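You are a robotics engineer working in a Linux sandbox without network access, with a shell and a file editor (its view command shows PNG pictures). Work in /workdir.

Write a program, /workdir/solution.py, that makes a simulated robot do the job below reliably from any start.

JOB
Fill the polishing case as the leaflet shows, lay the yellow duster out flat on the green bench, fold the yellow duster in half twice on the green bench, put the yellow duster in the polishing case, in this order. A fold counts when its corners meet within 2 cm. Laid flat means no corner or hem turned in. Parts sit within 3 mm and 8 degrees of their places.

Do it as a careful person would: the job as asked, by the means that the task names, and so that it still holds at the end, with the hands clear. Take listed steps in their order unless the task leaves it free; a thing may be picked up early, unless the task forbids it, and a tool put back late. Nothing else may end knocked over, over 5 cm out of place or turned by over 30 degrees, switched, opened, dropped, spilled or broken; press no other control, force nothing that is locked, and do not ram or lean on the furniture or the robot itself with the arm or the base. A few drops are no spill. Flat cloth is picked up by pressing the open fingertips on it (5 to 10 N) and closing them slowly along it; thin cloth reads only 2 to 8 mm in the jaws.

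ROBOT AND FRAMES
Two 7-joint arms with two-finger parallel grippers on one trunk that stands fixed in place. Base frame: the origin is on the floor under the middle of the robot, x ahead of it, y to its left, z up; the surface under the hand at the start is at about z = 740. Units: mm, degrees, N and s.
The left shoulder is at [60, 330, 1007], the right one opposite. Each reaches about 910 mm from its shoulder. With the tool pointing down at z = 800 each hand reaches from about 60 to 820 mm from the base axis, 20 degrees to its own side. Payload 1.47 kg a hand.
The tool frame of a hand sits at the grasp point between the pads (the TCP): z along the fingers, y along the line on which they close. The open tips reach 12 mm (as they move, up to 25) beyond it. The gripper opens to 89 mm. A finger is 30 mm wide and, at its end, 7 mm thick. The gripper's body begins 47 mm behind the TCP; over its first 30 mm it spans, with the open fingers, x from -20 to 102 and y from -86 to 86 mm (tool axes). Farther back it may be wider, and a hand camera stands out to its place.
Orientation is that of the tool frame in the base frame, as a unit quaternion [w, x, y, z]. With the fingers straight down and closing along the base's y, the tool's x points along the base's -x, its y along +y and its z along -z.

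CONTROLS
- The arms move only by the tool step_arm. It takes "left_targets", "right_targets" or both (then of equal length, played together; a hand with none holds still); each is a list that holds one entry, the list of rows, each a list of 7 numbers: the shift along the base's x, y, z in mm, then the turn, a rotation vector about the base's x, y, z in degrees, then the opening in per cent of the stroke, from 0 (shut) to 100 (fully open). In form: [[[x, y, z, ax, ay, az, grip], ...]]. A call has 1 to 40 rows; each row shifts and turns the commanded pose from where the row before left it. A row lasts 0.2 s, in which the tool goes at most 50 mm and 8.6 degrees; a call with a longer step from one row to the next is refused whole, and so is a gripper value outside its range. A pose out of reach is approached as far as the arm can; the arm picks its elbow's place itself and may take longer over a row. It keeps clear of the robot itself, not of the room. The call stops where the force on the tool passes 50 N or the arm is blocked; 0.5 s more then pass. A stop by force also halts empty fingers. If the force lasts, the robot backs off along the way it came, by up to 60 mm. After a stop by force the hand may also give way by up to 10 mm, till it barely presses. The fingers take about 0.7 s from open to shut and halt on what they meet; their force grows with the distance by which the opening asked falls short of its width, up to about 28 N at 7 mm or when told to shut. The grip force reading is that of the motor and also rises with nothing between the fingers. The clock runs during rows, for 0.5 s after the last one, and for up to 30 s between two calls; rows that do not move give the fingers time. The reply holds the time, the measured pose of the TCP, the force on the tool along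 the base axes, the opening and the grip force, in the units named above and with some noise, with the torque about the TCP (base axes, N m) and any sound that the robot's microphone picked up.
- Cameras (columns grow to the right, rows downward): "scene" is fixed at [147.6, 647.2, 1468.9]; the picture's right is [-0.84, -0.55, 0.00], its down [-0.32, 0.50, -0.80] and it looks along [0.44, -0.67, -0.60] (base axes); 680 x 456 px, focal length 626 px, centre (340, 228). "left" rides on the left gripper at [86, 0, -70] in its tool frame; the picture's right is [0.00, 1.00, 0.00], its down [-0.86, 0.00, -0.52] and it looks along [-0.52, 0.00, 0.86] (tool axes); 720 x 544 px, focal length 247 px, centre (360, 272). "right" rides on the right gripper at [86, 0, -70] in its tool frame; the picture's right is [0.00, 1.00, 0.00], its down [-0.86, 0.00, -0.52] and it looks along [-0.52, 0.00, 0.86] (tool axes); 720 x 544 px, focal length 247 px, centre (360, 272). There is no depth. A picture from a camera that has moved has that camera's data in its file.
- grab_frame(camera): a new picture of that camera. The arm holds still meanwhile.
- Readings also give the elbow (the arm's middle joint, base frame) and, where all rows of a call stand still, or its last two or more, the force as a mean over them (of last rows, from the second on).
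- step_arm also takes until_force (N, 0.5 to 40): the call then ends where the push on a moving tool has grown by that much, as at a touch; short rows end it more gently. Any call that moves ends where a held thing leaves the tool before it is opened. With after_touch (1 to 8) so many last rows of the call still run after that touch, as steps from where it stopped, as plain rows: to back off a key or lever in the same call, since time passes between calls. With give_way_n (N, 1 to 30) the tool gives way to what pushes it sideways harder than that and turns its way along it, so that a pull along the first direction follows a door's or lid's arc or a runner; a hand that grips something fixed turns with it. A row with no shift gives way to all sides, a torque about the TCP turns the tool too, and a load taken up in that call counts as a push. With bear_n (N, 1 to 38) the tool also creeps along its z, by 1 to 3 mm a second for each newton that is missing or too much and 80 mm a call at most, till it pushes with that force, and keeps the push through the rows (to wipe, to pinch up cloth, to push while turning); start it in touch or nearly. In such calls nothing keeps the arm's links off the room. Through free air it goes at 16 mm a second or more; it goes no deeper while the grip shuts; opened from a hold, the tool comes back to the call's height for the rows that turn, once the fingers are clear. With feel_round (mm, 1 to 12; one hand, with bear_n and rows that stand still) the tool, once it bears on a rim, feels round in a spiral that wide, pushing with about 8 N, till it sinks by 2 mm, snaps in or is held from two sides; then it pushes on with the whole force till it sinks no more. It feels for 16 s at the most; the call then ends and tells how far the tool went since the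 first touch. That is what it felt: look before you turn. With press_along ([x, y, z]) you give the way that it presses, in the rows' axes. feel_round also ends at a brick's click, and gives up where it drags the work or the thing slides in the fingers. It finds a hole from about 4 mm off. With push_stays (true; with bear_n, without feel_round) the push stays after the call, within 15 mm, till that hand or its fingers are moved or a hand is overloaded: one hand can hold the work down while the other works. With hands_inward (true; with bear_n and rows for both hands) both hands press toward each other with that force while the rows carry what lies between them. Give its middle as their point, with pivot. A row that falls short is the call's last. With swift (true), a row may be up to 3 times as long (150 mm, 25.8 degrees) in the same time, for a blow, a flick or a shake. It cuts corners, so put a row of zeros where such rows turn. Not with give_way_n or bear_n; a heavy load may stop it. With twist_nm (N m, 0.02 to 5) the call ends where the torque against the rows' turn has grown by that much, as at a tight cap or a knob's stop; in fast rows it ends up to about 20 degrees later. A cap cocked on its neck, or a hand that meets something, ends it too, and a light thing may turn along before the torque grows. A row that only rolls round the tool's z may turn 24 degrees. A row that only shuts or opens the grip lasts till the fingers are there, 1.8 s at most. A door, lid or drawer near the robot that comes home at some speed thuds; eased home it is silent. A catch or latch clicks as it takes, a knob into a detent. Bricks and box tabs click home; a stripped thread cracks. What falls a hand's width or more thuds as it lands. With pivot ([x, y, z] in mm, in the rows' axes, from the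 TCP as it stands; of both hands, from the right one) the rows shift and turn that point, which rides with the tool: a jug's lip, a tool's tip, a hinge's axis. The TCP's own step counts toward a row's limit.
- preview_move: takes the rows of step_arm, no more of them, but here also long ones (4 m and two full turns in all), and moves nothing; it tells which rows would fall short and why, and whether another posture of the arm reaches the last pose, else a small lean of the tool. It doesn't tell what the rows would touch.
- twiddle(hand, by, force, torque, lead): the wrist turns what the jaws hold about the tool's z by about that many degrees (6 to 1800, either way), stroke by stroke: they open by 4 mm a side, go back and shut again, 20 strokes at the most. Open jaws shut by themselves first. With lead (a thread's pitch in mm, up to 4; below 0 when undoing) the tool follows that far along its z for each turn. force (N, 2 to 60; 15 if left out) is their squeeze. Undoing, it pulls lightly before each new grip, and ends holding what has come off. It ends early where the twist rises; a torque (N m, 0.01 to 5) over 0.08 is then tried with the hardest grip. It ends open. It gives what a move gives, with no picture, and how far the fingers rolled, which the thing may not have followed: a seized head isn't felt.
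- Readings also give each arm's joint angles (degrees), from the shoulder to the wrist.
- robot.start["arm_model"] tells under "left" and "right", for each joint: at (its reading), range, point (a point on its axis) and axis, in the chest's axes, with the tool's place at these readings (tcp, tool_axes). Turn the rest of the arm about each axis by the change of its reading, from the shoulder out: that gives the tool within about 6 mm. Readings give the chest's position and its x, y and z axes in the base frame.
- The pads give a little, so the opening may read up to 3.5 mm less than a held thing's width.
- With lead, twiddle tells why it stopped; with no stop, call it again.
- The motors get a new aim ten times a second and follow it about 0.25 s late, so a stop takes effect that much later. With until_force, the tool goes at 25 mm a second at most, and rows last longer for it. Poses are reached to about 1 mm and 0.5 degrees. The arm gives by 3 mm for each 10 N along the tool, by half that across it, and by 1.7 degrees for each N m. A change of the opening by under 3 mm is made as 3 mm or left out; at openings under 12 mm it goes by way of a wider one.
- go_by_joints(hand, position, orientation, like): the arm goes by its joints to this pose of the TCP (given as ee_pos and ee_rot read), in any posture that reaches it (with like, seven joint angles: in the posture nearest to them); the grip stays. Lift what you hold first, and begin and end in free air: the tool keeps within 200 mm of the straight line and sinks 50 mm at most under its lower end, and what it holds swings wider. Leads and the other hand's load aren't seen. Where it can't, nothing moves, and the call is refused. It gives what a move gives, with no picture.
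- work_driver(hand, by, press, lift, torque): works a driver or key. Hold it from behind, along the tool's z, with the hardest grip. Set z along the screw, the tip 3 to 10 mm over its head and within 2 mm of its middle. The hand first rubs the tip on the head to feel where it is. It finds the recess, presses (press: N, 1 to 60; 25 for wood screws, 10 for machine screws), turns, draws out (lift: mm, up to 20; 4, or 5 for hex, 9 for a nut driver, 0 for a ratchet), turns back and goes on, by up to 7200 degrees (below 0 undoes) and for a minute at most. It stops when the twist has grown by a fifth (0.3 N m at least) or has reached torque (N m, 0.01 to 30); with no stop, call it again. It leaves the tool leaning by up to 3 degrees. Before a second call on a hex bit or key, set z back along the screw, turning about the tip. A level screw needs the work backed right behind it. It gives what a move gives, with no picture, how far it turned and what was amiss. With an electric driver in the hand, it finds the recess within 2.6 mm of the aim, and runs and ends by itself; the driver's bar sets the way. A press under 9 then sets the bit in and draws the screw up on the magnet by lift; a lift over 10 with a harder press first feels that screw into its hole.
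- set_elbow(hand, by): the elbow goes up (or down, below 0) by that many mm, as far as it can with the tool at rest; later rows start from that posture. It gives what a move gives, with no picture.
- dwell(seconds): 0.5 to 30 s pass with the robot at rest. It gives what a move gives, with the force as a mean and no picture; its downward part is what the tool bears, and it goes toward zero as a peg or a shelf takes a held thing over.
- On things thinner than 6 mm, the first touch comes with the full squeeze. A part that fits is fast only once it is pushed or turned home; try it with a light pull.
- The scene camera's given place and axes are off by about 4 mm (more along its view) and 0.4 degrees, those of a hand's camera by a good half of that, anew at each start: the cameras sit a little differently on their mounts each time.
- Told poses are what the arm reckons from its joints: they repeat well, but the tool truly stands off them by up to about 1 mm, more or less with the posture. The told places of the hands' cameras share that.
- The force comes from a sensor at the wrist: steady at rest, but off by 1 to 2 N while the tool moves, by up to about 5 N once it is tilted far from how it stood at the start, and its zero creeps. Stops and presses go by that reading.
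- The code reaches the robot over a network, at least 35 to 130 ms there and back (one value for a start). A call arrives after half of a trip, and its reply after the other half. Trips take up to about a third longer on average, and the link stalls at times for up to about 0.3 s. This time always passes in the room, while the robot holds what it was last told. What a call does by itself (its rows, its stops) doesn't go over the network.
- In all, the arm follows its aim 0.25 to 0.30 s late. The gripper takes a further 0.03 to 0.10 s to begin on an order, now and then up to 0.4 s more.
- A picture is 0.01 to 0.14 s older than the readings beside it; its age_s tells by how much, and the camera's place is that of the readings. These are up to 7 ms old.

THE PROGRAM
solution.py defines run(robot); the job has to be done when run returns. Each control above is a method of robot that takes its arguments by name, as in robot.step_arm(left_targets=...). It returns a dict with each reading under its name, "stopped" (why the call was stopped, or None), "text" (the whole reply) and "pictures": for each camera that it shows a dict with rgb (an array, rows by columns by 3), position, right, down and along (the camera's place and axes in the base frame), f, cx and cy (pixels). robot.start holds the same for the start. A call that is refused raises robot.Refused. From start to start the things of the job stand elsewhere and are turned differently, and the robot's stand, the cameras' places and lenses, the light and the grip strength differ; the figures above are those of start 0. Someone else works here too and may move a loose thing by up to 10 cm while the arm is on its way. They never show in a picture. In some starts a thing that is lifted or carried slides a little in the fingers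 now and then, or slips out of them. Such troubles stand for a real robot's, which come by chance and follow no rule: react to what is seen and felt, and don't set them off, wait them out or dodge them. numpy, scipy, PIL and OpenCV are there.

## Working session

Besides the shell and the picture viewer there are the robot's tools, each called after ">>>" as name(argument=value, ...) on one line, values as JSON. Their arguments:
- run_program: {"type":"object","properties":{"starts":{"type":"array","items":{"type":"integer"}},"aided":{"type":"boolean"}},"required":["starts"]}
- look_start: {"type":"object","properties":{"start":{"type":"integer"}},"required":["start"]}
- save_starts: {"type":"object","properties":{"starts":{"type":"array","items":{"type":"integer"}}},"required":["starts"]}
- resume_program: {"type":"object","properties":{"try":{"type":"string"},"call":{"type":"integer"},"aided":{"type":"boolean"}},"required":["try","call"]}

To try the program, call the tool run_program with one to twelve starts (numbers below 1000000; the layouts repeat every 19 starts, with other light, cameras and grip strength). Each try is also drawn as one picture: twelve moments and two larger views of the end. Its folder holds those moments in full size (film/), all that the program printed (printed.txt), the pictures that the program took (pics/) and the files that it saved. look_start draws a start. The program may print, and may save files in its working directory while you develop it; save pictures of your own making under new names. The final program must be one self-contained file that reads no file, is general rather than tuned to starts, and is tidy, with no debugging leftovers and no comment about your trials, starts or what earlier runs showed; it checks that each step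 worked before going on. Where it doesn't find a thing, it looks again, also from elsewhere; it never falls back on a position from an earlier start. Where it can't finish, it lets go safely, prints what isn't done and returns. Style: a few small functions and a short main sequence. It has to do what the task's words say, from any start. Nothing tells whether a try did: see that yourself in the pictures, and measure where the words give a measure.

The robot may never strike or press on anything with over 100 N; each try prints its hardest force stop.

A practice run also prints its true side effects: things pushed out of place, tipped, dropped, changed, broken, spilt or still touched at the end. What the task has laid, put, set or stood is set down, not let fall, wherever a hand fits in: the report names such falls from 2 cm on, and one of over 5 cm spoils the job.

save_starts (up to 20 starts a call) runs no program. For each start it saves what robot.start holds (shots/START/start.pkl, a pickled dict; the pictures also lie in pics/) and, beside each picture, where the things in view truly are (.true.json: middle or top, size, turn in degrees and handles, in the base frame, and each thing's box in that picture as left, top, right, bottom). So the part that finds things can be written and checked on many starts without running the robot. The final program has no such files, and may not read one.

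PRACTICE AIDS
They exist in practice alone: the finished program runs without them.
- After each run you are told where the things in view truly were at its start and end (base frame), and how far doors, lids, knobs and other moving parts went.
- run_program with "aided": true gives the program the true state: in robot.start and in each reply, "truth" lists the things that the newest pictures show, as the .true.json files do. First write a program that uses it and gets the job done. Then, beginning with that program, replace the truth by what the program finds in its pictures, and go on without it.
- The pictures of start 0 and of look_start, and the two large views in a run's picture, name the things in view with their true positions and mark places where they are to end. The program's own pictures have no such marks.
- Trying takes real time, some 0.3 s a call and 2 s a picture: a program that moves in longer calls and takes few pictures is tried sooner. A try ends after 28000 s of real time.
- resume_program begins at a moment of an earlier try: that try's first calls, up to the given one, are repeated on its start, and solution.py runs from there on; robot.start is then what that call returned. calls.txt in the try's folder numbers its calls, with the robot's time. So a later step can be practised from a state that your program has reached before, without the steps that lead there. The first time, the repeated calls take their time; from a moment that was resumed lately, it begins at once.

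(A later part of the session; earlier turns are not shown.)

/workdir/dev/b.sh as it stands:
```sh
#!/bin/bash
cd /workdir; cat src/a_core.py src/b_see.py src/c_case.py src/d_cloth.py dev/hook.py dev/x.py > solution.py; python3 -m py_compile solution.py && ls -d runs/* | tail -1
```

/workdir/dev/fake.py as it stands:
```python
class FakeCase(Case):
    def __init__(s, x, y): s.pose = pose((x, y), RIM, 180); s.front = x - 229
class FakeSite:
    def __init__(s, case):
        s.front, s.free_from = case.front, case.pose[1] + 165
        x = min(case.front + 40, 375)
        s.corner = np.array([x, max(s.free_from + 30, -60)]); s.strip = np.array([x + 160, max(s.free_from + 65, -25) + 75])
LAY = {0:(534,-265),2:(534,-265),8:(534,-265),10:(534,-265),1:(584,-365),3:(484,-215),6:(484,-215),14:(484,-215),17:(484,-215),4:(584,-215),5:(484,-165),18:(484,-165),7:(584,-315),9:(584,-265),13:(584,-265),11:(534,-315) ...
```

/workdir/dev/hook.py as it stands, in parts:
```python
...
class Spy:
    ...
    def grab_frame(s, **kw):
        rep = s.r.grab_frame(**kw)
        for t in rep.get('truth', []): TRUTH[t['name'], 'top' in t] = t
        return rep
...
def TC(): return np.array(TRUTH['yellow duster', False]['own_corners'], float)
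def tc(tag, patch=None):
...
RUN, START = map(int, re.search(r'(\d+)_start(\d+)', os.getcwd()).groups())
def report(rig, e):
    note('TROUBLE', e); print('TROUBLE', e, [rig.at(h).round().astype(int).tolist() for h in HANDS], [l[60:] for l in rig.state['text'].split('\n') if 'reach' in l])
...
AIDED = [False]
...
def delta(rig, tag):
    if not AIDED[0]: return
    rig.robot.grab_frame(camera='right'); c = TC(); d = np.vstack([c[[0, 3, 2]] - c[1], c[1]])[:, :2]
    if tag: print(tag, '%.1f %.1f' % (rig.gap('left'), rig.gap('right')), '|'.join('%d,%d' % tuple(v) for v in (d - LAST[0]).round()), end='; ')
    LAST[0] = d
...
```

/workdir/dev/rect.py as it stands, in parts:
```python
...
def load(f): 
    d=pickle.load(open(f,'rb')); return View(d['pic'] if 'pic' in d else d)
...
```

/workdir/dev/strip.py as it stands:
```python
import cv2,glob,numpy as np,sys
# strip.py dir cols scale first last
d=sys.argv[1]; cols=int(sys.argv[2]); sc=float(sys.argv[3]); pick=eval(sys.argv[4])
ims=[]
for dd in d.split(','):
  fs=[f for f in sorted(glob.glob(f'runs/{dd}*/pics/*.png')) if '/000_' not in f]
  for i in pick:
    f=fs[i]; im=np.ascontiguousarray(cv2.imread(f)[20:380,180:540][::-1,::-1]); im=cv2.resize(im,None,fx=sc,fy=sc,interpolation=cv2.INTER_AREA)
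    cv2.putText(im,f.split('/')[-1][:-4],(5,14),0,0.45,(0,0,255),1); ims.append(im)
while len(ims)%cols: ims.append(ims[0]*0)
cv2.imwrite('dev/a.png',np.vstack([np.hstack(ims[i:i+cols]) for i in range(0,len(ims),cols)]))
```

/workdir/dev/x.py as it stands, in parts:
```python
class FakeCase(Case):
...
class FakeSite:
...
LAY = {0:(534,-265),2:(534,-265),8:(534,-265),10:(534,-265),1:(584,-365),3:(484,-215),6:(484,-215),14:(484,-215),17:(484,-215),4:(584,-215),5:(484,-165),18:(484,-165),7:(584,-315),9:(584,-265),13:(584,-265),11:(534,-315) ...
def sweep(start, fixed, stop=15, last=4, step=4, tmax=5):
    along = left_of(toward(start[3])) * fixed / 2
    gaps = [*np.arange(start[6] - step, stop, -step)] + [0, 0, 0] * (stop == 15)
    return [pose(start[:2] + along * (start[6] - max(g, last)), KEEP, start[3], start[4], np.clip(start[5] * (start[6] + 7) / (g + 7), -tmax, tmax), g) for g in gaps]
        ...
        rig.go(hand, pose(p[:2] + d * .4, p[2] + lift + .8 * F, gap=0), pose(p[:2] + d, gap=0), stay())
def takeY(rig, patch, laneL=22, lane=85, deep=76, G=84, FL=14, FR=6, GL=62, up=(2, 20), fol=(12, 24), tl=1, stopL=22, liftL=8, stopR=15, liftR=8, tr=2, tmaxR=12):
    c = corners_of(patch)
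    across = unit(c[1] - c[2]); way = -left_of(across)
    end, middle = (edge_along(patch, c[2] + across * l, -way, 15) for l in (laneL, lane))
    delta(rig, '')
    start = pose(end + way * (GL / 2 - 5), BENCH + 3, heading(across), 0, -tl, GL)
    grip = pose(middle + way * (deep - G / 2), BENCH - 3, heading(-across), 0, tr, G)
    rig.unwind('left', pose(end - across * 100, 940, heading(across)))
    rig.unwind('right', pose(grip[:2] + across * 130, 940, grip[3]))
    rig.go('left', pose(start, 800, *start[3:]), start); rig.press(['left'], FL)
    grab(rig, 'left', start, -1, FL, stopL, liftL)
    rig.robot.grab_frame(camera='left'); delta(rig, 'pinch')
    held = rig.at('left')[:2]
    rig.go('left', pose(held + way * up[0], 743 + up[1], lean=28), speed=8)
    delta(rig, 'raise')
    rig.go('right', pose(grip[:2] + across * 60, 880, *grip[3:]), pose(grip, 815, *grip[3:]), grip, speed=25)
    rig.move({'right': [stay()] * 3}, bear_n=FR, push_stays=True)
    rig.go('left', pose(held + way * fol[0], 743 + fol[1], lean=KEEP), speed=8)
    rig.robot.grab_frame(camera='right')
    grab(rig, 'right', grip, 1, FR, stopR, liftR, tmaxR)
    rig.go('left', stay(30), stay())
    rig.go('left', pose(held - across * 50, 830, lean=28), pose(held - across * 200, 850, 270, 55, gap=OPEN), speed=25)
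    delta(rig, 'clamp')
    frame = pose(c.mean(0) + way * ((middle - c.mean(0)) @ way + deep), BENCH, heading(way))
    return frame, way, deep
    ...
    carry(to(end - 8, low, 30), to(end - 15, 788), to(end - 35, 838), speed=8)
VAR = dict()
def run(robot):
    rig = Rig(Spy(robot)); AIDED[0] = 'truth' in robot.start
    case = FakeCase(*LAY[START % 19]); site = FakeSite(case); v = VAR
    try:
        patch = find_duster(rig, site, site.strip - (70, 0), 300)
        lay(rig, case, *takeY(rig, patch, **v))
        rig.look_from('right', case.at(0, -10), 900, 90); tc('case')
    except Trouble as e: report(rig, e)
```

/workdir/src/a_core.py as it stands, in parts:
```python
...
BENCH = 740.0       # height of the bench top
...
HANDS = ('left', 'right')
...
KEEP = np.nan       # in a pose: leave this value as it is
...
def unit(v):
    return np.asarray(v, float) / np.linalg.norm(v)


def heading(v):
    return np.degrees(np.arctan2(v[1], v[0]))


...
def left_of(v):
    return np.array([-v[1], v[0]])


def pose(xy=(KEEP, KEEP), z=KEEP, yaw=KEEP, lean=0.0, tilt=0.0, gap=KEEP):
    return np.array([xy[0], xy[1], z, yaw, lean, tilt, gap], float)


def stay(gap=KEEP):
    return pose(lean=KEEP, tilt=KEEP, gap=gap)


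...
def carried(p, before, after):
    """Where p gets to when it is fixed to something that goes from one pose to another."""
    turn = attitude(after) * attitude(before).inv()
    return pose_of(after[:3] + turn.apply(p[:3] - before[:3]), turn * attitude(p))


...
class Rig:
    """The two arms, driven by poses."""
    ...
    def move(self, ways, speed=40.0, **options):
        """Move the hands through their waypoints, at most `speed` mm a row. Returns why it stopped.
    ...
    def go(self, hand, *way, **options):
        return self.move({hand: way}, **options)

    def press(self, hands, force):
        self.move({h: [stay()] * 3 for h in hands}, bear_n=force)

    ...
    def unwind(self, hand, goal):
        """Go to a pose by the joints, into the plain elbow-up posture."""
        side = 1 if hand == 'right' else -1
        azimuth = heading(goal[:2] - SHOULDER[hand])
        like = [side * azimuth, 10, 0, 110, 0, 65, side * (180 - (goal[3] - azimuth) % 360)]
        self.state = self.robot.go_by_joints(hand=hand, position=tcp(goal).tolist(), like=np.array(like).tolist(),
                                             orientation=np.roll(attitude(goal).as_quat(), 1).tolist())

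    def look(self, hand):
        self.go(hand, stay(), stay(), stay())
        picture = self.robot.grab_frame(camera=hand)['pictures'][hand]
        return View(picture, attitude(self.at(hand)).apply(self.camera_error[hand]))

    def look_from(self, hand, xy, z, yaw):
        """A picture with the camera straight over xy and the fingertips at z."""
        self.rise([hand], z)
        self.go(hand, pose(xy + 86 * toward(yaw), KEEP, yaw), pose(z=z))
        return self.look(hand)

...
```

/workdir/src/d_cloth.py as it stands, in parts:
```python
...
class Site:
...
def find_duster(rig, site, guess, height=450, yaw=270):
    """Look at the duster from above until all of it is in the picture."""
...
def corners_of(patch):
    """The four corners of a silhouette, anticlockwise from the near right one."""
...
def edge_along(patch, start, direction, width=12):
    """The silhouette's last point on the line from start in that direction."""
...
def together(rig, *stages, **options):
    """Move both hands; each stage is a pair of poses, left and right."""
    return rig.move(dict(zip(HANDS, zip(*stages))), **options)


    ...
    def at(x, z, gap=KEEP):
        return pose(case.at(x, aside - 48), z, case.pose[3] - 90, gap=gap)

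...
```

>>> resume_program(try="106_start20", call=327, aided=true)

```text
start 20: the program ran to its end; ended at 584 s after 33 calls; force stops 0; side effects: none; picture: runs/125_start20/film.png
truly, at the start (base frame, mm): white compound bar middle [390.0, -189.0, 771.0], turned -172.0 degrees; red compound bar middle [431.0, -245.0, 783.0], turned -28.0 degrees; blue compound bar middle [379.0, -531.0, 771.0], turned -52.0 degrees; hard buffing wheel middle [423.0, -460.0, 762.0], turned -90.0 degrees; yellow duster middle [714.0, 233.0, 753.0], its own corners [[601.0, 157.0, 741.0], [819.0, 162.0, 741.0], [814.0, 319.0, 741.0], [613.0, 317.0, 741.0]], 40% lying open; green bench top [745.0, -292.0, 740.0], turned -90.0 degrees; polishing case top [584.0, -317.0, 758.0], turned -90.0 degrees; polishing board middle [542.0, -365.0, 746.0], turned -90.0 degrees; polishing case middle [584.0, -365.0, 779.0], turned -90.0 degrees
truly, at the end (base frame, mm): white compound bar middle [508.0, -462.0, 805.0], turned 90.0 degrees; red compound bar middle [547.0, -462.0, 805.0], turned -90.0 degrees; blue compound bar middle [587.0, -462.0, 805.0], turned -90.0 degrees; hard buffing wheel middle [645.0, -462.0, 784.0], turned -77.0 degrees; yellow duster middle [586.0, -307.0, 762.0], its own corners [[495.0, -248.0, 760.0], [502.0, -258.0, 759.0], [518.0, -245.0, 761.0], [501.0, -261.0, 761.0]], 28% lying open; green bench top [745.0, -292.0, 740.0], turned -90.0 degrees; polishing case top [584.0, -317.0, 758.0], turned -90.0 degrees; polishing board middle [542.0, -365.0, 746.0], turned -90.0 degrees; polishing case middle [584.0, -365.0, 779.0], turned -90.0 degrees; polishing leaflet middle [878.0, -342.0, 873.0], turned -88.0 degrees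; red tape gun middle [744.0, 479.0, 769.0], turned 10.0 degrees
pinch 3.3 0.0 -1,2|1,0|10,11|-10,-8; raise 3.3 0.0 1,1|2,0|0,-1|-1,-1; clamp 88.8 3.3 0,-2|2,0|-1,0|0,-10; [[-3,66,-113],[3,61,-108],[-25,70,-84],[-13,56,-101]]
laid 88.8 2.6 4,2|2,5|4,13|149,-301; case spread 23 T1,T2,B2 - B1 [[-7, 10, 1], [-1, -3, 2], [16, 13, 2]]
```

>>> resume_program(try="084_start37", call=291, aided=true)

```text
start 37: the program ran to its end; ended at 548 s after 33 calls; force stops 0; side effects: none; picture: runs/126_start37/film.png
truly, at the start (base frame, mm): white compound bar middle [301.0, -63.0, 783.0], turned -104.0 degrees; red compound bar middle [336.0, -127.0, 783.0], turned 125.0 degrees; blue compound bar middle [324.0, -176.0, 783.0], turned -90.0 degrees; hard buffing wheel middle [276.0, -269.0, 758.0], turned -116.0 degrees; yellow duster middle [627.0, 425.0, 753.0], its own corners [[498.0, 382.0, 741.0], [710.0, 329.0, 741.0], [747.0, 481.0, 741.0], [553.0, 533.0, 741.0]], 40% lying open; green bench top [645.0, -92.0, 740.0], turned -90.0 degrees; polishing case top [484.0, -117.0, 758.0], turned -90.0 degrees; polishing case middle [484.0, -165.0, 779.0], turned -90.0 degrees; polishing board middle [442.0, -165.0, 746.0], turned -90.0 degrees; polishing leaflet middle [790.0, -144.0, 873.0], turned -76.0 degrees
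truly, at the end (base frame, mm): white compound bar middle [410.0, -263.0, 805.0], turned -90.0 degrees; red compound bar middle [449.0, -263.0, 805.0], turned 90.0 degrees; blue compound bar middle [489.0, -263.0, 805.0], turned -91.0 degrees; hard buffing wheel middle [547.0, -262.0, 784.0], turned -111.0 degrees; yellow duster middle [475.0, -101.0, 762.0], its own corners [[387.0, -40.0, 768.0], [395.0, -45.0, 759.0], [415.0, -30.0, 768.0], [398.0, -36.0, 765.0]], 28% lying open; green bench top [645.0, -92.0, 740.0], turned -90.0 degrees; polishing case top [484.0, -117.0, 758.0], turned -90.0 degrees; polishing board middle [442.0, -165.0, 746.0], turned -90.0 degrees; polishing case middle [485.0, -165.0, 779.0], turned -90.0 degrees; polishing leaflet middle [790.0, -144.0, 873.0], turned -76.0 degrees
pinch 4.0 0.0 0,1|9,9|12,12|-11,4; raise 3.6 0.0 0,0|4,0|-2,-1|1,0; clamp 88.4 3.2 -2,-2|-4,-2|-4,-3|-7,-10; [[-17,80,-113],[-9,74,-105],[-46,58,-85],[-36,76,-96]]
laid 88.4 2.8 0,-4|0,-5|15,-4|116,-190; case spread 30 T1,T2,B2 - B1 [[-8, 5, 9], [3, 9, 6], [20, 15, 9]]
```

```bash
cd /workdir; python3 dev/strip.py 124,125,126 6 0.55 "[-8,-5,-4,-3,-2,-1]"
```

```text
(no output)
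```

View /workdir/dev/a.png

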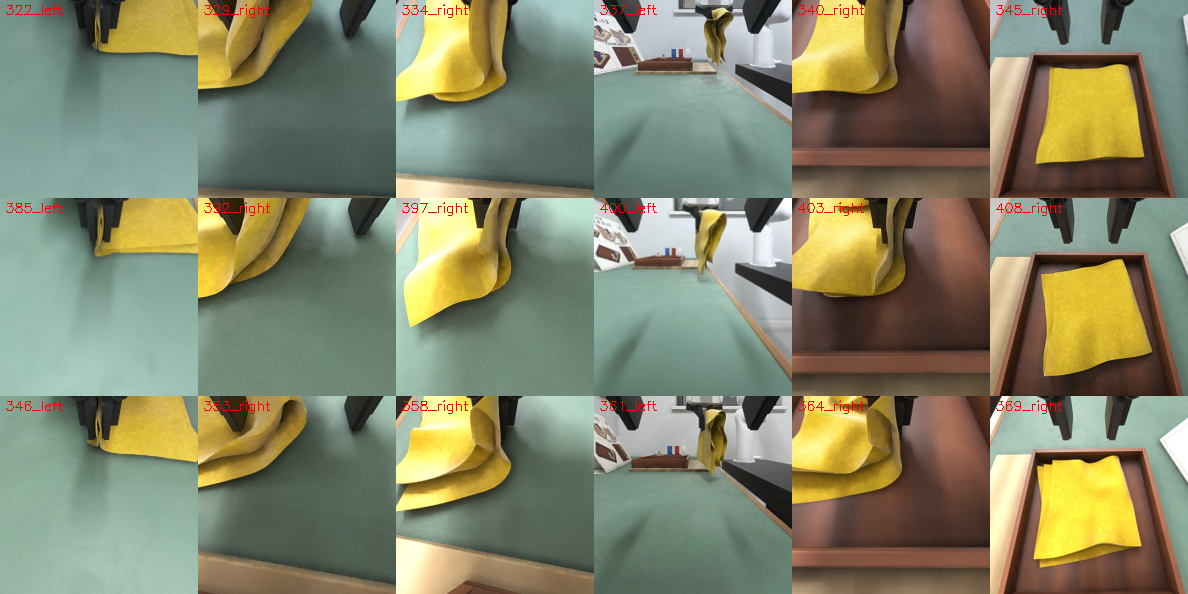

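```bash
cd /workdir; python3 - <<'EOF'
s=open('dev/w.py').read()
s=s.replace("VAR = dict()","VAR = dict(stopL=15, tl=2, up=(2, 14), fol=(12, 18))")
s=s.replace("tc('case')\n","""tc('case')
        for lane, z in ((-98, 765), (-98, 762.5)):
            rig.go('right', *[pose(case.at(x, lane), zz, 90, gap=0) for x, zz in ((72, 830), (72, 790))])
            rig.go('right', *[pose(case.at(x, lane), zz, 90, gap=0) for x, zz in ((72, z), (-62, z), (-62, 800))], speed=10)
            rig.look_from('right', case.at(0, -10), 900, 90); tc('stroke')
""")
open('dev/w.py','w').write(s)
EOF
cat dev/fake.py dev/w.py > dev/x.py; sh dev/b.sh; rm -f dev/a.png
```

```text
runs/126_start37
```

>>> resume_program(try="106_start20", call=327, aided=true)

```text
start 20: the program ran to its end; ended at 605 s after 44 calls; force stops 0; side effects: none; picture: runs/127_start20/film.png
truly, at the start (base frame, mm): white compound bar middle [390.0, -189.0, 771.0], turned -172.0 degrees; red compound bar middle [431.0, -245.0, 783.0], turned -28.0 degrees; blue compound bar middle [379.0, -531.0, 771.0], turned -52.0 degrees; hard buffing wheel middle [423.0, -460.0, 762.0], turned -90.0 degrees; yellow duster middle [714.0, 233.0, 753.0], its own corners [[601.0, 157.0, 741.0], [819.0, 162.0, 741.0], [814.0, 319.0, 741.0], [613.0, 317.0, 741.0]], 40% lying open; green bench top [745.0, -292.0, 740.0], turned -90.0 degrees; polishing case top [584.0, -317.0, 758.0], turned -90.0 degrees; polishing board middle [542.0, -365.0, 746.0], turned -90.0 degrees; polishing case middle [584.0, -365.0, 779.0], turned -90.0 degrees
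truly, at the end (base frame, mm): white compound bar middle [508.0, -462.0, 805.0], turned 90.0 degrees; red compound bar middle [547.0, -462.0, 805.0], turned -90.0 degrees; blue compound bar middle [587.0, -462.0, 805.0], turned -90.0 degrees; hard buffing wheel middle [645.0, -462.0, 784.0], turned -77.0 degrees; yellow duster middle [515.0, -316.0, 774.0], its own corners [[489.0, -249.0, 784.0], [488.0, -261.0, 776.0], [461.0, -277.0, 804.0], [487.0, -273.0, 778.0]], 20% lying open; green bench top [745.0, -292.0, 740.0], turned -90.0 degrees; polishing case top [584.0, -317.0, 758.0], turned -90.0 degrees; polishing board middle [542.0, -365.0, 746.0], turned -90.0 degrees; polishing case middle [584.0, -365.0, 779.0], turned -90.0 degrees; polishing leaflet middle [878.0, -342.0, 873.0], turned -88.0 degrees; red tape gun middle [744.0, 479.0, 769.0], turned 10.0 degrees
pinch 13.5 0.0 -1,0|0,-2|9,7|-8,-4; raise 3.3 0.0 1,1|1,1|1,1|-3,-1; clamp 88.8 2.3 0,0|2,-1|2,-2|-4,-3; [[-6,86,-106],[-5,77,-104],[-32,68,-77],[-27,66,-97]]
laid 88.8 2.3 8,2|6,-1|6,-4|146,-298; case spread 27 T1,T2,B2 - B1 [[-4, 9, 1], [1, -12, 2], [18, -6, 4]]
stroke spread 43 T1,T2,B2 - B1 [[2, 12, 7], [0, -13, 2], [-23, -15, 30]]
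stroke spread 44 T1,T2,B2 - B1 [[1, 12, 8], [-1, -12, 2], [-27, -16, 28]]
```

>>> resume_program(try="084_start37", call=291, aided=true)

```text
start 37: the program ran to its end; ended at 568 s after 44 calls; force stops 0; side effects: none; picture: runs/128_start37/film.png
truly, at the start (base frame, mm): white compound bar middle [301.0, -63.0, 783.0], turned -104.0 degrees; red compound bar middle [336.0, -127.0, 783.0], turned 125.0 degrees; blue compound bar middle [324.0, -176.0, 783.0], turned -90.0 degrees; hard buffing wheel middle [276.0, -269.0, 758.0], turned -116.0 degrees; yellow duster middle [627.0, 425.0, 753.0], its own corners [[498.0, 382.0, 741.0], [710.0, 329.0, 741.0], [747.0, 481.0, 741.0], [553.0, 533.0, 741.0]], 40% lying open; green bench top [645.0, -92.0, 740.0], turned -90.0 degrees; polishing case top [484.0, -117.0, 758.0], turned -90.0 degrees; polishing case middle [484.0, -165.0, 779.0], turned -90.0 degrees; polishing board middle [442.0, -165.0, 746.0], turned -90.0 degrees; polishing leaflet middle [790.0, -144.0, 873.0], turned -76.0 degrees
truly, at the end (base frame, mm): white compound bar middle [410.0, -263.0, 805.0], turned -90.0 degrees; red compound bar middle [449.0, -263.0, 805.0], turned 90.0 degrees; blue compound bar middle [489.0, -263.0, 805.0], turned -91.0 degrees; hard buffing wheel middle [547.0, -262.0, 784.0], turned -111.0 degrees; yellow duster middle [419.0, -110.0, 772.0], its own corners [[387.0, -42.0, 760.0], [388.0, -49.0, 763.0], [357.0, -70.0, 794.0], [356.0, -72.0, 793.0]], 19% lying open; green bench top [645.0, -92.0, 740.0], turned -90.0 degrees; polishing case top [484.0, -117.0, 758.0], turned -90.0 degrees; polishing board middle [442.0, -165.0, 746.0], turned -90.0 degrees;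 polishing case middle [485.0, -165.0, 779.0], turned -90.0 degrees; polishing leaflet middle [790.0, -144.0, 873.0], turned -76.0 degrees; red tape gun middle [644.0, 679.0, 769.0], turned 10.0 degrees
pinch 12.0 0.0 0,1|-1,0|-2,0|5,2; raise 3.6 0.0 0,-1|1,0|9,8|-14,-1; clamp 88.8 2.8 0,-1|-2,-4|-2,-11|-7,-2; [[7,84,-110],[22,76,-100],[-40,70,-79],[-15,74,-87]]
laid 88.8 2.8 -6,-7|9,-6|-1,-18|122,-189; case spread 26 T1,T2,B2 - B1 [[-13, 1, 0], [-1, -4, 6], [6, -13, 12]]
stroke spread 51 T1,T2,B2 - B1 [[-2, 7, -3], [-26, -17, 30], [-27, -20, 32]]
stroke spread 54 T1,T2,B2 - B1 [[-1, 7, -3], [-32, -23, 30], [-31, -21, 31]]
```

```bash
cd /workdir; python3 dev/strip.py 127,128 4 0.7 "[-5,-3,-2,-1]"
```

```text
(no output)
```

View /workdir/dev/a.png

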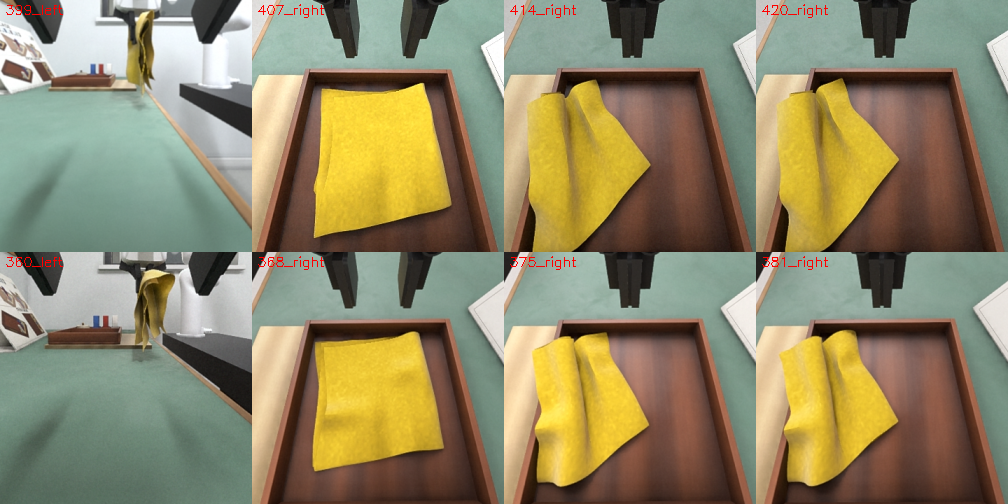

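```bash
cd /workdir; ls shots | tr '\n' ' '; python3 - <<'EOF'
import json,glob,pickle
for s in range(19):
    names={}
    for f in glob.glob(f'shots/{s}/pics/*.true.json'):
        for t in json.load(open(f))['things']:
            n=t['name']
            if any(k in n for k in('compound','wheel','polishing','duster')): continue
            names[n]=(t.get('top') or t.get('centre'), t.get('size'))
    print(s,str(names).replace('.0','').replace(' ',''))
EOF
cat dev/side.py; ls runs/106_start20/film
```

```text
0 1 10 11 12 13 14 15 16 17 18 2 3 4 5 6 7 8 9 0 {'greenbench':([695,-192,740],[1280,780])}
1 {'greenbench':([745,-292,740],[1280,780])}
2 {'greenbench':([695,-192,740],[1280,780])}
3 {'greenbench':([645,-142,740],[1280,780])}
4 {'greenbench':([745,-142,740],[1280,780])}
5 {'greenbench':([645,-92,740],[1280,780])}
6 {'greenbench':([645,-142,740],[1280,780])}
7 {'greenbench':([745,-242,740],[1280,780])}
8 {'greenbench':([695,-192,740],[1280,780])}
9 {'greenbench':([745,-192,740],[1280,780])}
10 {'greenbench':([695,-192,740],[1280,780])}
11 {'greenbench':([695,-242,740],[1280,780])}
12 {'greenbench':([695,-92,740],[1280,780])}
13 {'greenbench':([745,-192,740],[1280,780])}
14 {'greenbench':([645,-142,740],[1280,780])}
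15 {'greenbench':([695,-242,740],[1280,780])}
16 {'greenbench':([595,-192,740],[1280,780])}
17 {'greenbench':([645,-142,740],[1280,780])}
18 {'greenbench':([645,-92,740],[1280,780])}
import cv2,glob,numpy as np,sys
n=int(sys.argv[1]); rows=[]
for r in sys.argv[2:]:
    fs=sorted(glob.glob(f'runs/{int(r):03d}_start*/pics/*.png'))[-n:]
    ims=[cv2.imread(f)[40:380,190:530][::-1,::-1] for f in fs]
    ims+=[ims[0]*0]*(n-len(ims))
    rows.append(np.hstack(ims))
im=np.vstack(rows) if n>1 else np.hstack(rows)
cv2.imwrite('dev/a.png',im)
00_0s.png
01_23s.png
02_55s.png
03_79s.png
04_103s.png
05_128s.png
06_181s.png
07_229s.png
08_289s.png
09_358s.png
10_472s.png
11_578s.png
```

View /workdir/runs/128_start37/film.png

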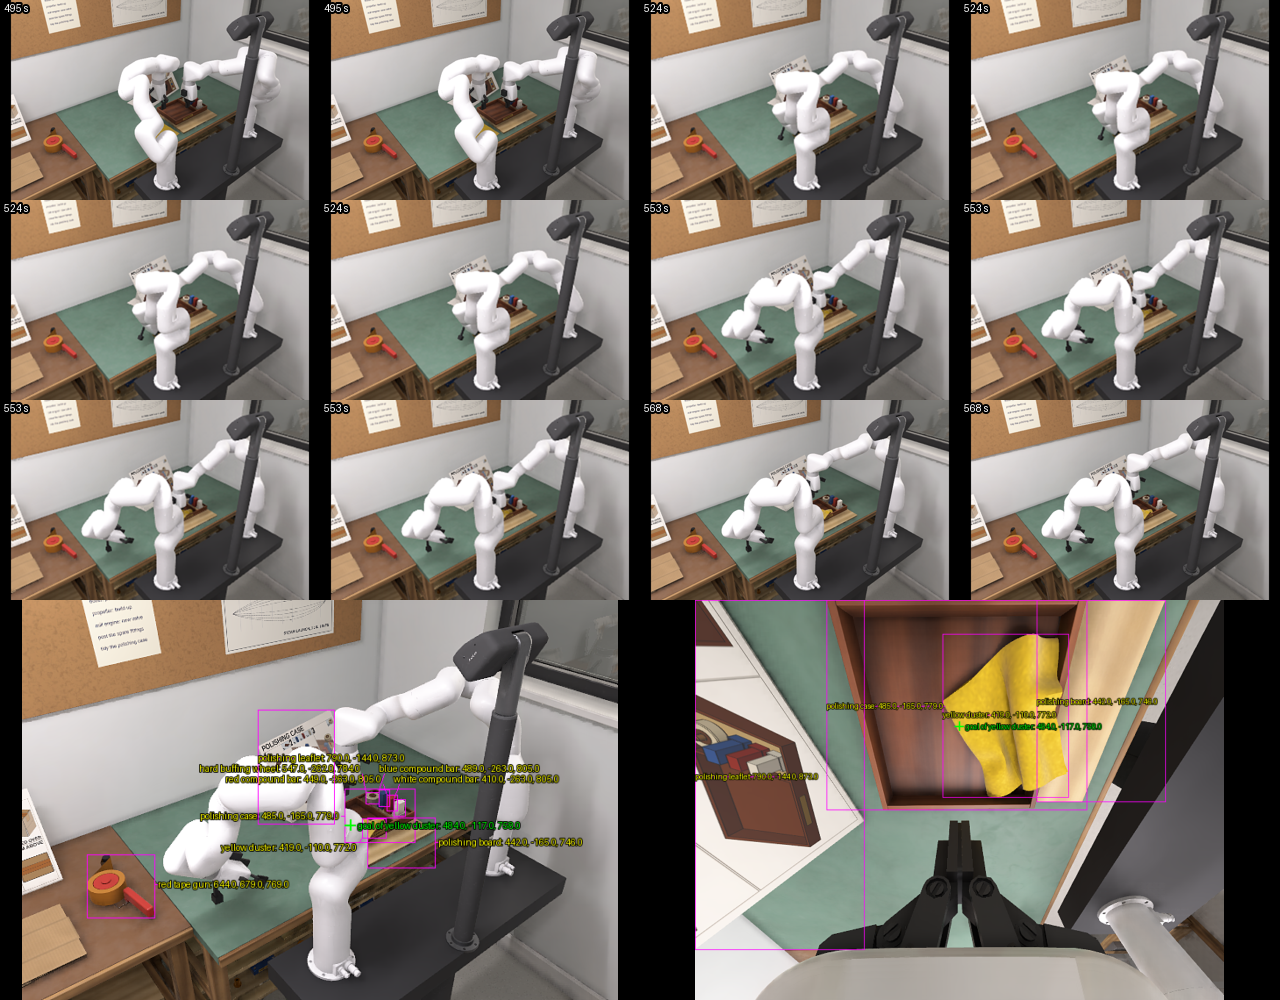

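```bash
cd /workdir; for r in 085 086 087 088 089 090 091 092 093 094 095 096; do echo "$r: $(cat runs/${r}_start37/printed.txt | tail -n +2 | tr '\n' ' ' | sed 's/T1,T2,B2 - B1//g; s/, /,/g' | cut -c1-200) :: $(grep -h '^VAR' runs/${r}_start37/solution.py | cut -c1-200)"; done; awk '/^def take_packet|^def transfer|^def put_in|^def carry_in/,/^$/' runs/087_start37/solution.py | head -50
```

```text
085: fold2 spread 11  [[-7,9,0],[-7,7,4],[-3,5,4]] gap 8.8 2.8 free 91 hang spread 182  [[-6,7,0],[-34,-74,157],[-32,-72,162]] case spread 54  [[-23,-10,-2],[-41,10,-2],[-52,13,0]]  :: VAR = [dict(lane=75), dict(lane=115), dict(lane=75, margin=40, G=64)]
086: fold2 spread 11  [[-7,9,0],[-7,7,4],[-3,5,4]] gap 3.6 3.6 free 88 hang spread 175  [[-8,8,0],[16,-79,127],[13,-90,144]] case spread 84  [[-46,-65,26],[-3,-63,-17],[-31,-43,-17]]  :: VAR = [dict(lane=75), dict(lane=115), dict(lane=75, margin=40, G=64)]
087: fold2 spread 11  [[-7,9,0],[-7,7,4],[-3,5,4]] gap 4.8 4.0 free 50 hang spread 172  [[-116,-61,112],[-116,-46,117],[-106,-36,129]] case spread 147  [[-124,-79,0],[-112,29,0],[-103,61,0]]  :: VAR = [dict(lane=75), dict(lane=115), dict(lane=75, margin=40, G=64)]
088: fold2 spread 11  [[-7,9,0],[-7,7,4],[-3,5,4]] z 738.4 743.3 gap 12.0 11.6 T1,B1,B2,T2 - tips [[-38,31,-156],[26,58,-141],[-2,87,-100],[-37,23,-155]]  :: VAR = [dict(k=1), dict(k=3), dict(k=0), dict(k=2)]
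089: fold2 spread 11  [[-7,9,0],[-7,7,4],[-3,5,4]] z 739.7 742.9 gap 6.4 6.0 T1,B1,B2,T2 - tips [[-106,56,-159],[-98,50,-160],[-25,65,14],[-38,59,-5]]  :: VAR = [dict(k=1), dict(k=3), dict(k=0), dict(k=2)]
090: fold2 spread 11  [[-7,9,0],[-7,7,4],[-3,5,4]] z 739.3 742.3 gap 3.2 2.0 T1,B1,B2,T2 - tips [[-34,34,-161],[-25,24,-161],[-69,-21,-97],[-65,-11,-135]]  :: VAR = [dict(k=1), dict(k=3), dict(k=0), dict(k=2)]
091: fold2 spread 11  [[-7,9,0],[-7,7,4],[-3,5,4]] z 746.5 gap 8.8 4.0 T1,B1,B2,T2 - tips [[-84,12,-114],[8,13,-152],[-83,47,-33],[-99,15,-89]]  :: VAR = [dict(), dict(G=64, inset=8), dict(lane=38)]
092: fold2 spread 11  [[-7,9,0],[-7,7,4],[-3,5,4]] z 744.8 gap 3.6 3.2 T1,B1,B2,T2 - tips [[-43,36,-121],[-42,18,-138],[-74,28,-69],[-73,32,-84]]  :: VAR = [dict(), dict(G=64, inset=8), dict(lane=38)]
093: fold2 spread 11  [[-7,9,0],[-7,7,4],[-3,5,4]] z 743.8 gap 2.4 2.0 T1,B1,B2,T2 - tips [[-29,93,-168],[-7,74,-168],[-60,24,-106],[-58,17,-168]]  :: VAR = [dict(), dict(G=64, inset=8), dict(lane=38)]
094: fold2 spread 11  [[-7,9,0],[-7,7,4],[-3,5,4]] z 731.8 743.7 gap 4.8 4.8 T1,B1,B2,T2 - tips [[-48,60,-10],[-25,58,-61],[-48,22,28],[-66,40,15]]  :: VAR = [dict(), dict(force=20), dict(k=0, force=14)]
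095: fold2 spread 11  [[-7,9,0],[-7,7,4],[-3,5,4]] TROUBLE the right hand did not get there: stopped in row 7 (right hand): the held thing left the tool; the commanded pose is now the measured one [[385,37 :: VAR = [dict(), dict(force=20), dict(k=0, force=14)]
096: fold2 spread 11  [[-7,9,0],[-7,7,4],[-3,5,4]] z 730.4 744.4 gap 12.8 11.2 T1,B1,B2,T2 - tips [[-47,55,-130],[-33,54,-130],[-70,7,-37],[-74,1,-42]]  :: VAR = [dict(), dict(force=20), dict(k=0, force=14)]
def put_in_case(rig, case, patch):
    """Take the folded duster by the first fold and draw it in over the case's wall."""
    corners = corners_of(patch)
    along = unit(corners[1] - corners[0])
    inward = left_of(along)
    edge = edge_along(patch, corners[0] + along * 38, -inward)
    aside = (edge - patch.mean(0)) @ along
    start = pose(edge + inward * 15, BENCH, heading(along) + 180, gap=38)
    rig.go('right', pose(start, 880, start[3], gap=38))
    pinch(rig, {'right': start}, 5, {'right': -19})
    rig.go('right', pose(edge + inward * 50, 805), pose(edge + inward * 95, 910), speed=12)
    way = [(223, 910), (195, 876), (135, 846), (45, 811), (-4, 778)]
    rig.go('right', *[pose(case.at(aside, -s), z, case.pose[3]) for s, z in way], speed=12)
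    rig.go('right', stay(36), pose(z=830), speed=12)

def transfer(rig, case, patch, k=2, lane=75, G=48, force=9, margin=15, mode='lay'):
    c = corners_of(patch)
    along = unit(c[(k + 1) % 4] - c[k]); inward = left_of(along)
    edge = edge_along(patch, c[k] + along * lane, -inward)
    far = edge_along(patch, edge, inward)
    free = np.linalg.norm(far - edge) - margin - G
    aside = (edge - patch.mean(0)) @ along
    s = 1 if mode == 'lay' else -1          # final inward is s * case y
    yaw = heading(along) + (0 if mode == 'lay' else 180)
    start = pose(edge + inward * (margin + G / 2), BENCH, yaw, gap=G)
    rig.go('right', pose(start, 880, start[3], gap=G))
    pinch(rig, {'right': start}, force)
    g0 = rig.gap('right')
    def at(d, z, gap=KEEP): return pose(case.at(-s * aside, -48 + s * d), z, case.pose[3], gap=gap)
    L = free + G / 2
    if mode == 'lay':
        rig.go('right', pose(start[:2] + inward * 20, 790), pose(start[:2] + inward * 70, 850), pose(z=905), speed=12)
        print('gap', g0, rig.gap('right'), 'free', round(free)); rig.look('left'); tc('hang')
        end = 72 - free
        rig.go('right', at(60, 905), at(60, 758 + free + 5), at(30, 758 + free * 0.85), at(end + 15, 790), at(end, 768), speed=12)
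    else:
        end = -72 + margin + G
        rig.go('right', pose(z=765), at(230, 765), at(150, 790), at(90, 815), speed=12)
        print('gap', g0, rig.gap('right'), 'free', round(free)); rig.look('left'); tc('hang')
        end = 72 - free
        rig.go('right', at(90, 815), speed=12)
    rig.press(['right'], 3)
    p = rig.at('right')
    rig.go('right', *[at(end - g / 2, KEEP, g) for g in np.linspace(12, G + 4, 6)], stay(), bear_n=3)
    rig.go('right', pose(z=830), speed=12)
VAR = [dict(lane=75), dict(lane=115), dict(lane=75, margin=40, G=64)]
def run(robot):
    rig = Rig(Spy(robot)); AIDED[0] = 'truth' in robot.start
    case = FakeCase(*LAY[START % 19]); site = FakeSite(case); v = VAR[RUN - 85]; print(v)
    try:
```

```bash
cd /workdir; python3 - <<'EOF'
s=open('dev/w.py').read()
s=s[:s.index('def takeY')]
s+='''def takeV(rig, case, patch, laneL=27, lane=90, leanL=28, deep=76, G=84, FL=8, FR=10, GL=60, up=(4, 12), fol=(12, 16), tl=2, stopL=22, liftL=6, both=True, low=763):
    c = corners_of(patch)
    across = unit(c[1] - c[2]); way = -left_of(across)
    end, middle = (edge_along(patch, c[2] + across * l, -way, 15) for l in (laneL, lane))
    delta(rig, '')
    start = pose(end + way * (GL / 2 - 5), BENCH + 3 + 0.26 * leanL, heading(across), leanL, -tl, GL)
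    grip = pose(middle + way * (deep - G / 2), BENCH - 3, heading(-across), 0, 1, G)
    rig.unwind('left', pose(end - across * 150, 940, heading(across)))
    rig.unwind('right', pose(grip[:2] + across * 100, 940, grip[3]))
    together(rig, [pose(start[:2] - across * 40, 850, *start[3:]), pose(grip, 850, *grip[3:])], [pose(start, 790, *start[3:]), pose(grip, 775, *grip[3:])], [start, grip], speed=25)
    rig.move({'right': [stay()] * 3}, bear_n=FR, push_stays=True)
    rig.press(['left'], FL)
    def grabL():
        rig.go('left', *sweep(start, -1, stopL), bear_n=FL)
        if stopL > 15:
            p = rig.at('left'); d = way * (p[6] - 4) / 2
            rig.go('left', pose(p[:2] + d * .4, p[2] + liftL + .8 * FL, lean=KEEP, gap=0), pose(p[:2] + d, lean=KEEP, gap=0), stay())
    grabL()
    rig.robot.grab_frame(camera='left'); delta(rig, 'pinch')
    held = rig.at('left')[:2]; z = 743 + .26 * leanL
    rig.go('left', pose(held + way * up[0], z + up[1], lean=KEEP), pose(held + way * fol[0], z + fol[1], lean=KEEP), speed=8)
    delta(rig, 'raise')
    grip[5] = 2
    rig.go('right', *sweep(grip, 1, tmax=10), bear_n=6)
    delta(rig, 'clamp')
    frame = pose(c.mean(0) + way * ((middle - c.mean(0)) @ way + deep), BENCH, heading(way))
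    held = {h: rig.at(h) for h in HANDS}; held['right'][5] = 0
    def carry(*frames, **kw): rig.move({h: [np.append(carried(p, frame, f)[:6], f[6]) for f in frames] for h, p in held.items()}, **kw)
    def up(d, z): return pose(frame[:2] + way * d, z, frame[3])
    def to(x, z, gap=KEEP): return pose(case.at(-x, -45), z, case.pose[3], gap=gap)
    carry(up(10, 778), up(50, 848), up(50, 880), speed=12)
    rig.look('left'); print(str((TC() - rig.at('right')[:3]).round().astype(int).tolist()).replace(' ', ''))
    end = deep - 82
    carry(to(140, 880), speed=20); carry(to(135, 860), to(90, 838), to(end + 30, 800), to(end + 6, 775), to(end, low), speed=12)
    delta(rig, 'laid')
    carry(to(end - 8, low, 30), to(end - 15, 788), to(end - 35, 838), speed=8)
    rig.go('left', pose(rig.at('left')[:2] + (-60, 250), 900, 270))
VAR = dict()
def run(robot):
    rig = Rig(Spy(robot)); AIDED[0] = 'truth' in robot.start
    case = FakeCase(*LAY[START % 19]); site = FakeSite(case); v = VAR
    try:
        patch = find_duster(rig, site, site.strip - (70, 0), 300)
        takeV(rig, case, patch, **v)
        rig.look_from('right', case.at(0, -10), 900, 90); tc('case')
    except Trouble as e: report(rig, e)
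'''
open('dev/w.py','w').write(s)
EOF
cat dev/fake.py dev/w.py > dev/x.py; sh dev/b.sh; rm -f dev/a.png
```

```text
runs/128_start37
```

>>> resume_program(try="106_start20", call=327, aided=true)

```text
start 20: the program ran to its end; ended at 572 s after 24 calls; force stops 0; side effects: lk duster is still touched; picture: runs/129_start20/film.png
truly, at the start (base frame, mm): white compound bar middle [390.0, -189.0, 771.0], turned -172.0 degrees; red compound bar middle [431.0, -245.0, 783.0], turned -28.0 degrees; blue compound bar middle [379.0, -531.0, 771.0], turned -52.0 degrees; hard buffing wheel middle [423.0, -460.0, 762.0], turned -90.0 degrees; yellow duster middle [714.0, 233.0, 753.0], its own corners [[601.0, 157.0, 741.0], [819.0, 162.0, 741.0], [814.0, 319.0, 741.0], [613.0, 317.0, 741.0]], 40% lying open; green bench top [745.0, -292.0, 740.0], turned -90.0 degrees; polishing case top [584.0, -317.0, 758.0], turned -90.0 degrees; polishing board middle [542.0, -365.0, 746.0], turned -90.0 degrees; polishing case middle [584.0, -365.0, 779.0], turned -90.0 degrees
truly, at the end (base frame, mm): white compound bar middle [508.0, -462.0, 805.0], turned 90.0 degrees; red compound bar middle [547.0, -462.0, 805.0], turned -90.0 degrees; blue compound bar middle [587.0, -462.0, 805.0], turned -90.0 degrees; hard buffing wheel middle [645.0, -462.0, 784.0], turned -77.0 degrees; yellow duster middle [572.0, -317.0, 769.0], its own corners [[489.0, -251.0, 760.0], [493.0, -261.0, 759.0], [512.0, -259.0, 762.0], [495.0, -267.0, 761.0]], 21% lying open; green bench top [745.0, -292.0, 740.0], turned -90.0 degrees; polishing case top [584.0, -317.0, 758.0], turned -90.0 degrees; polishing case middle [584.0, -365.0, 779.0], turned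 -90.0 degrees; polishing board middle [542.0, -365.0, 746.0], turned -90.0 degrees; polishing leaflet middle [878.0, -342.0, 873.0], turned -88.0 degrees
pinch 13.5 85.5 -1,-1|3,2|5,8|-7,-10; raise 13.5 85.5 -1,0|-1,0|-1,0|0,-1; clamp 13.5 7.3 1,0|0,0|2,-5|-4,0; [[-20,87,-110],[-8,78,-108],[-25,80,-73],[-22,73,-97]]
laid 13.5 2.6 10,3|9,-1|15,6|138,-311; TROUBLE the left hand did not get there: out of reach [[607, -268, 788, 270, 28, 0, 30], [604, -333, 769, 90, 0, 0, 30]] ['w 3 (row 3: the arm is stretched; short by 7.0 mm and 0.0 degrees)']
```

>>> resume_program(try="084_start37", call=291, aided=true)

```text
start 37: the program ran to its end; ended at 543 s after 29 calls; force stops 0; side effects: none; picture: runs/130_start37/film.png
truly, at the start (base frame, mm): white compound bar middle [301.0, -63.0, 783.0], turned -104.0 degrees; red compound bar middle [336.0, -127.0, 783.0], turned 125.0 degrees; blue compound bar middle [324.0, -176.0, 783.0], turned -90.0 degrees; hard buffing wheel middle [276.0, -269.0, 758.0], turned -116.0 degrees; yellow duster middle [627.0, 425.0, 753.0], its own corners [[498.0, 382.0, 741.0], [710.0, 329.0, 741.0], [747.0, 481.0, 741.0], [553.0, 533.0, 741.0]], 40% lying open; green bench top [645.0, -92.0, 740.0], turned -90.0 degrees; polishing case top [484.0, -117.0, 758.0], turned -90.0 degrees; polishing case middle [484.0, -165.0, 779.0], turned -90.0 degrees; polishing board middle [442.0, -165.0, 746.0], turned -90.0 degrees; polishing leaflet middle [790.0, -144.0, 873.0], turned -76.0 degrees
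truly, at the end (base frame, mm): white compound bar middle [410.0, -263.0, 805.0], turned -90.0 degrees; red compound bar middle [449.0, -263.0, 805.0], turned 90.0 degrees; blue compound bar middle [489.0, -263.0, 805.0], turned -91.0 degrees; hard buffing wheel middle [547.0, -262.0, 784.0], turned -111.0 degrees; yellow duster middle [476.0, -115.0, 761.0], its own corners [[388.0, -48.0, 759.0], [396.0, -53.0, 759.0], [413.0, -52.0, 764.0], [409.0, -51.0, 764.0]], 26% lying open; green bench top [645.0, -92.0, 740.0], turned -90.0 degrees; polishing case top [484.0, -117.0, 758.0], turned -90.0 degrees; polishing board middle [442.0, -165.0, 746.0], turned -90.0 degrees; polishing case middle [485.0, -165.0, 779.0], turned -90.0 degrees; polishing leaflet middle [790.0, -144.0, 873.0], turned -76.0 degrees
pinch 12.8 85.6 -2,-2|2,3|6,8|-7,-11; raise 12.8 85.6 -2,-2|0,-1|-2,-3|0,-1; clamp 12.8 2.8 0,1|-2,-4|-3,-15|-3,7; [[-4,84,-109],[6,74,-106],[-25,79,-71],[-21,78,-78]]
laid 12.8 2.8 3,-1|21,-3|18,5|109,-199; case spread 26 T1,T2,B2 - B1 [[-8, 5, 0], [13, 2, 5], [17, 1, 5]]
```

```bash
cd /workdir; python3 dev/strip.py 129,130 6 0.55 "[-7,-5,-4,-3,-2,-1]"
```

```text
(no output)
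```

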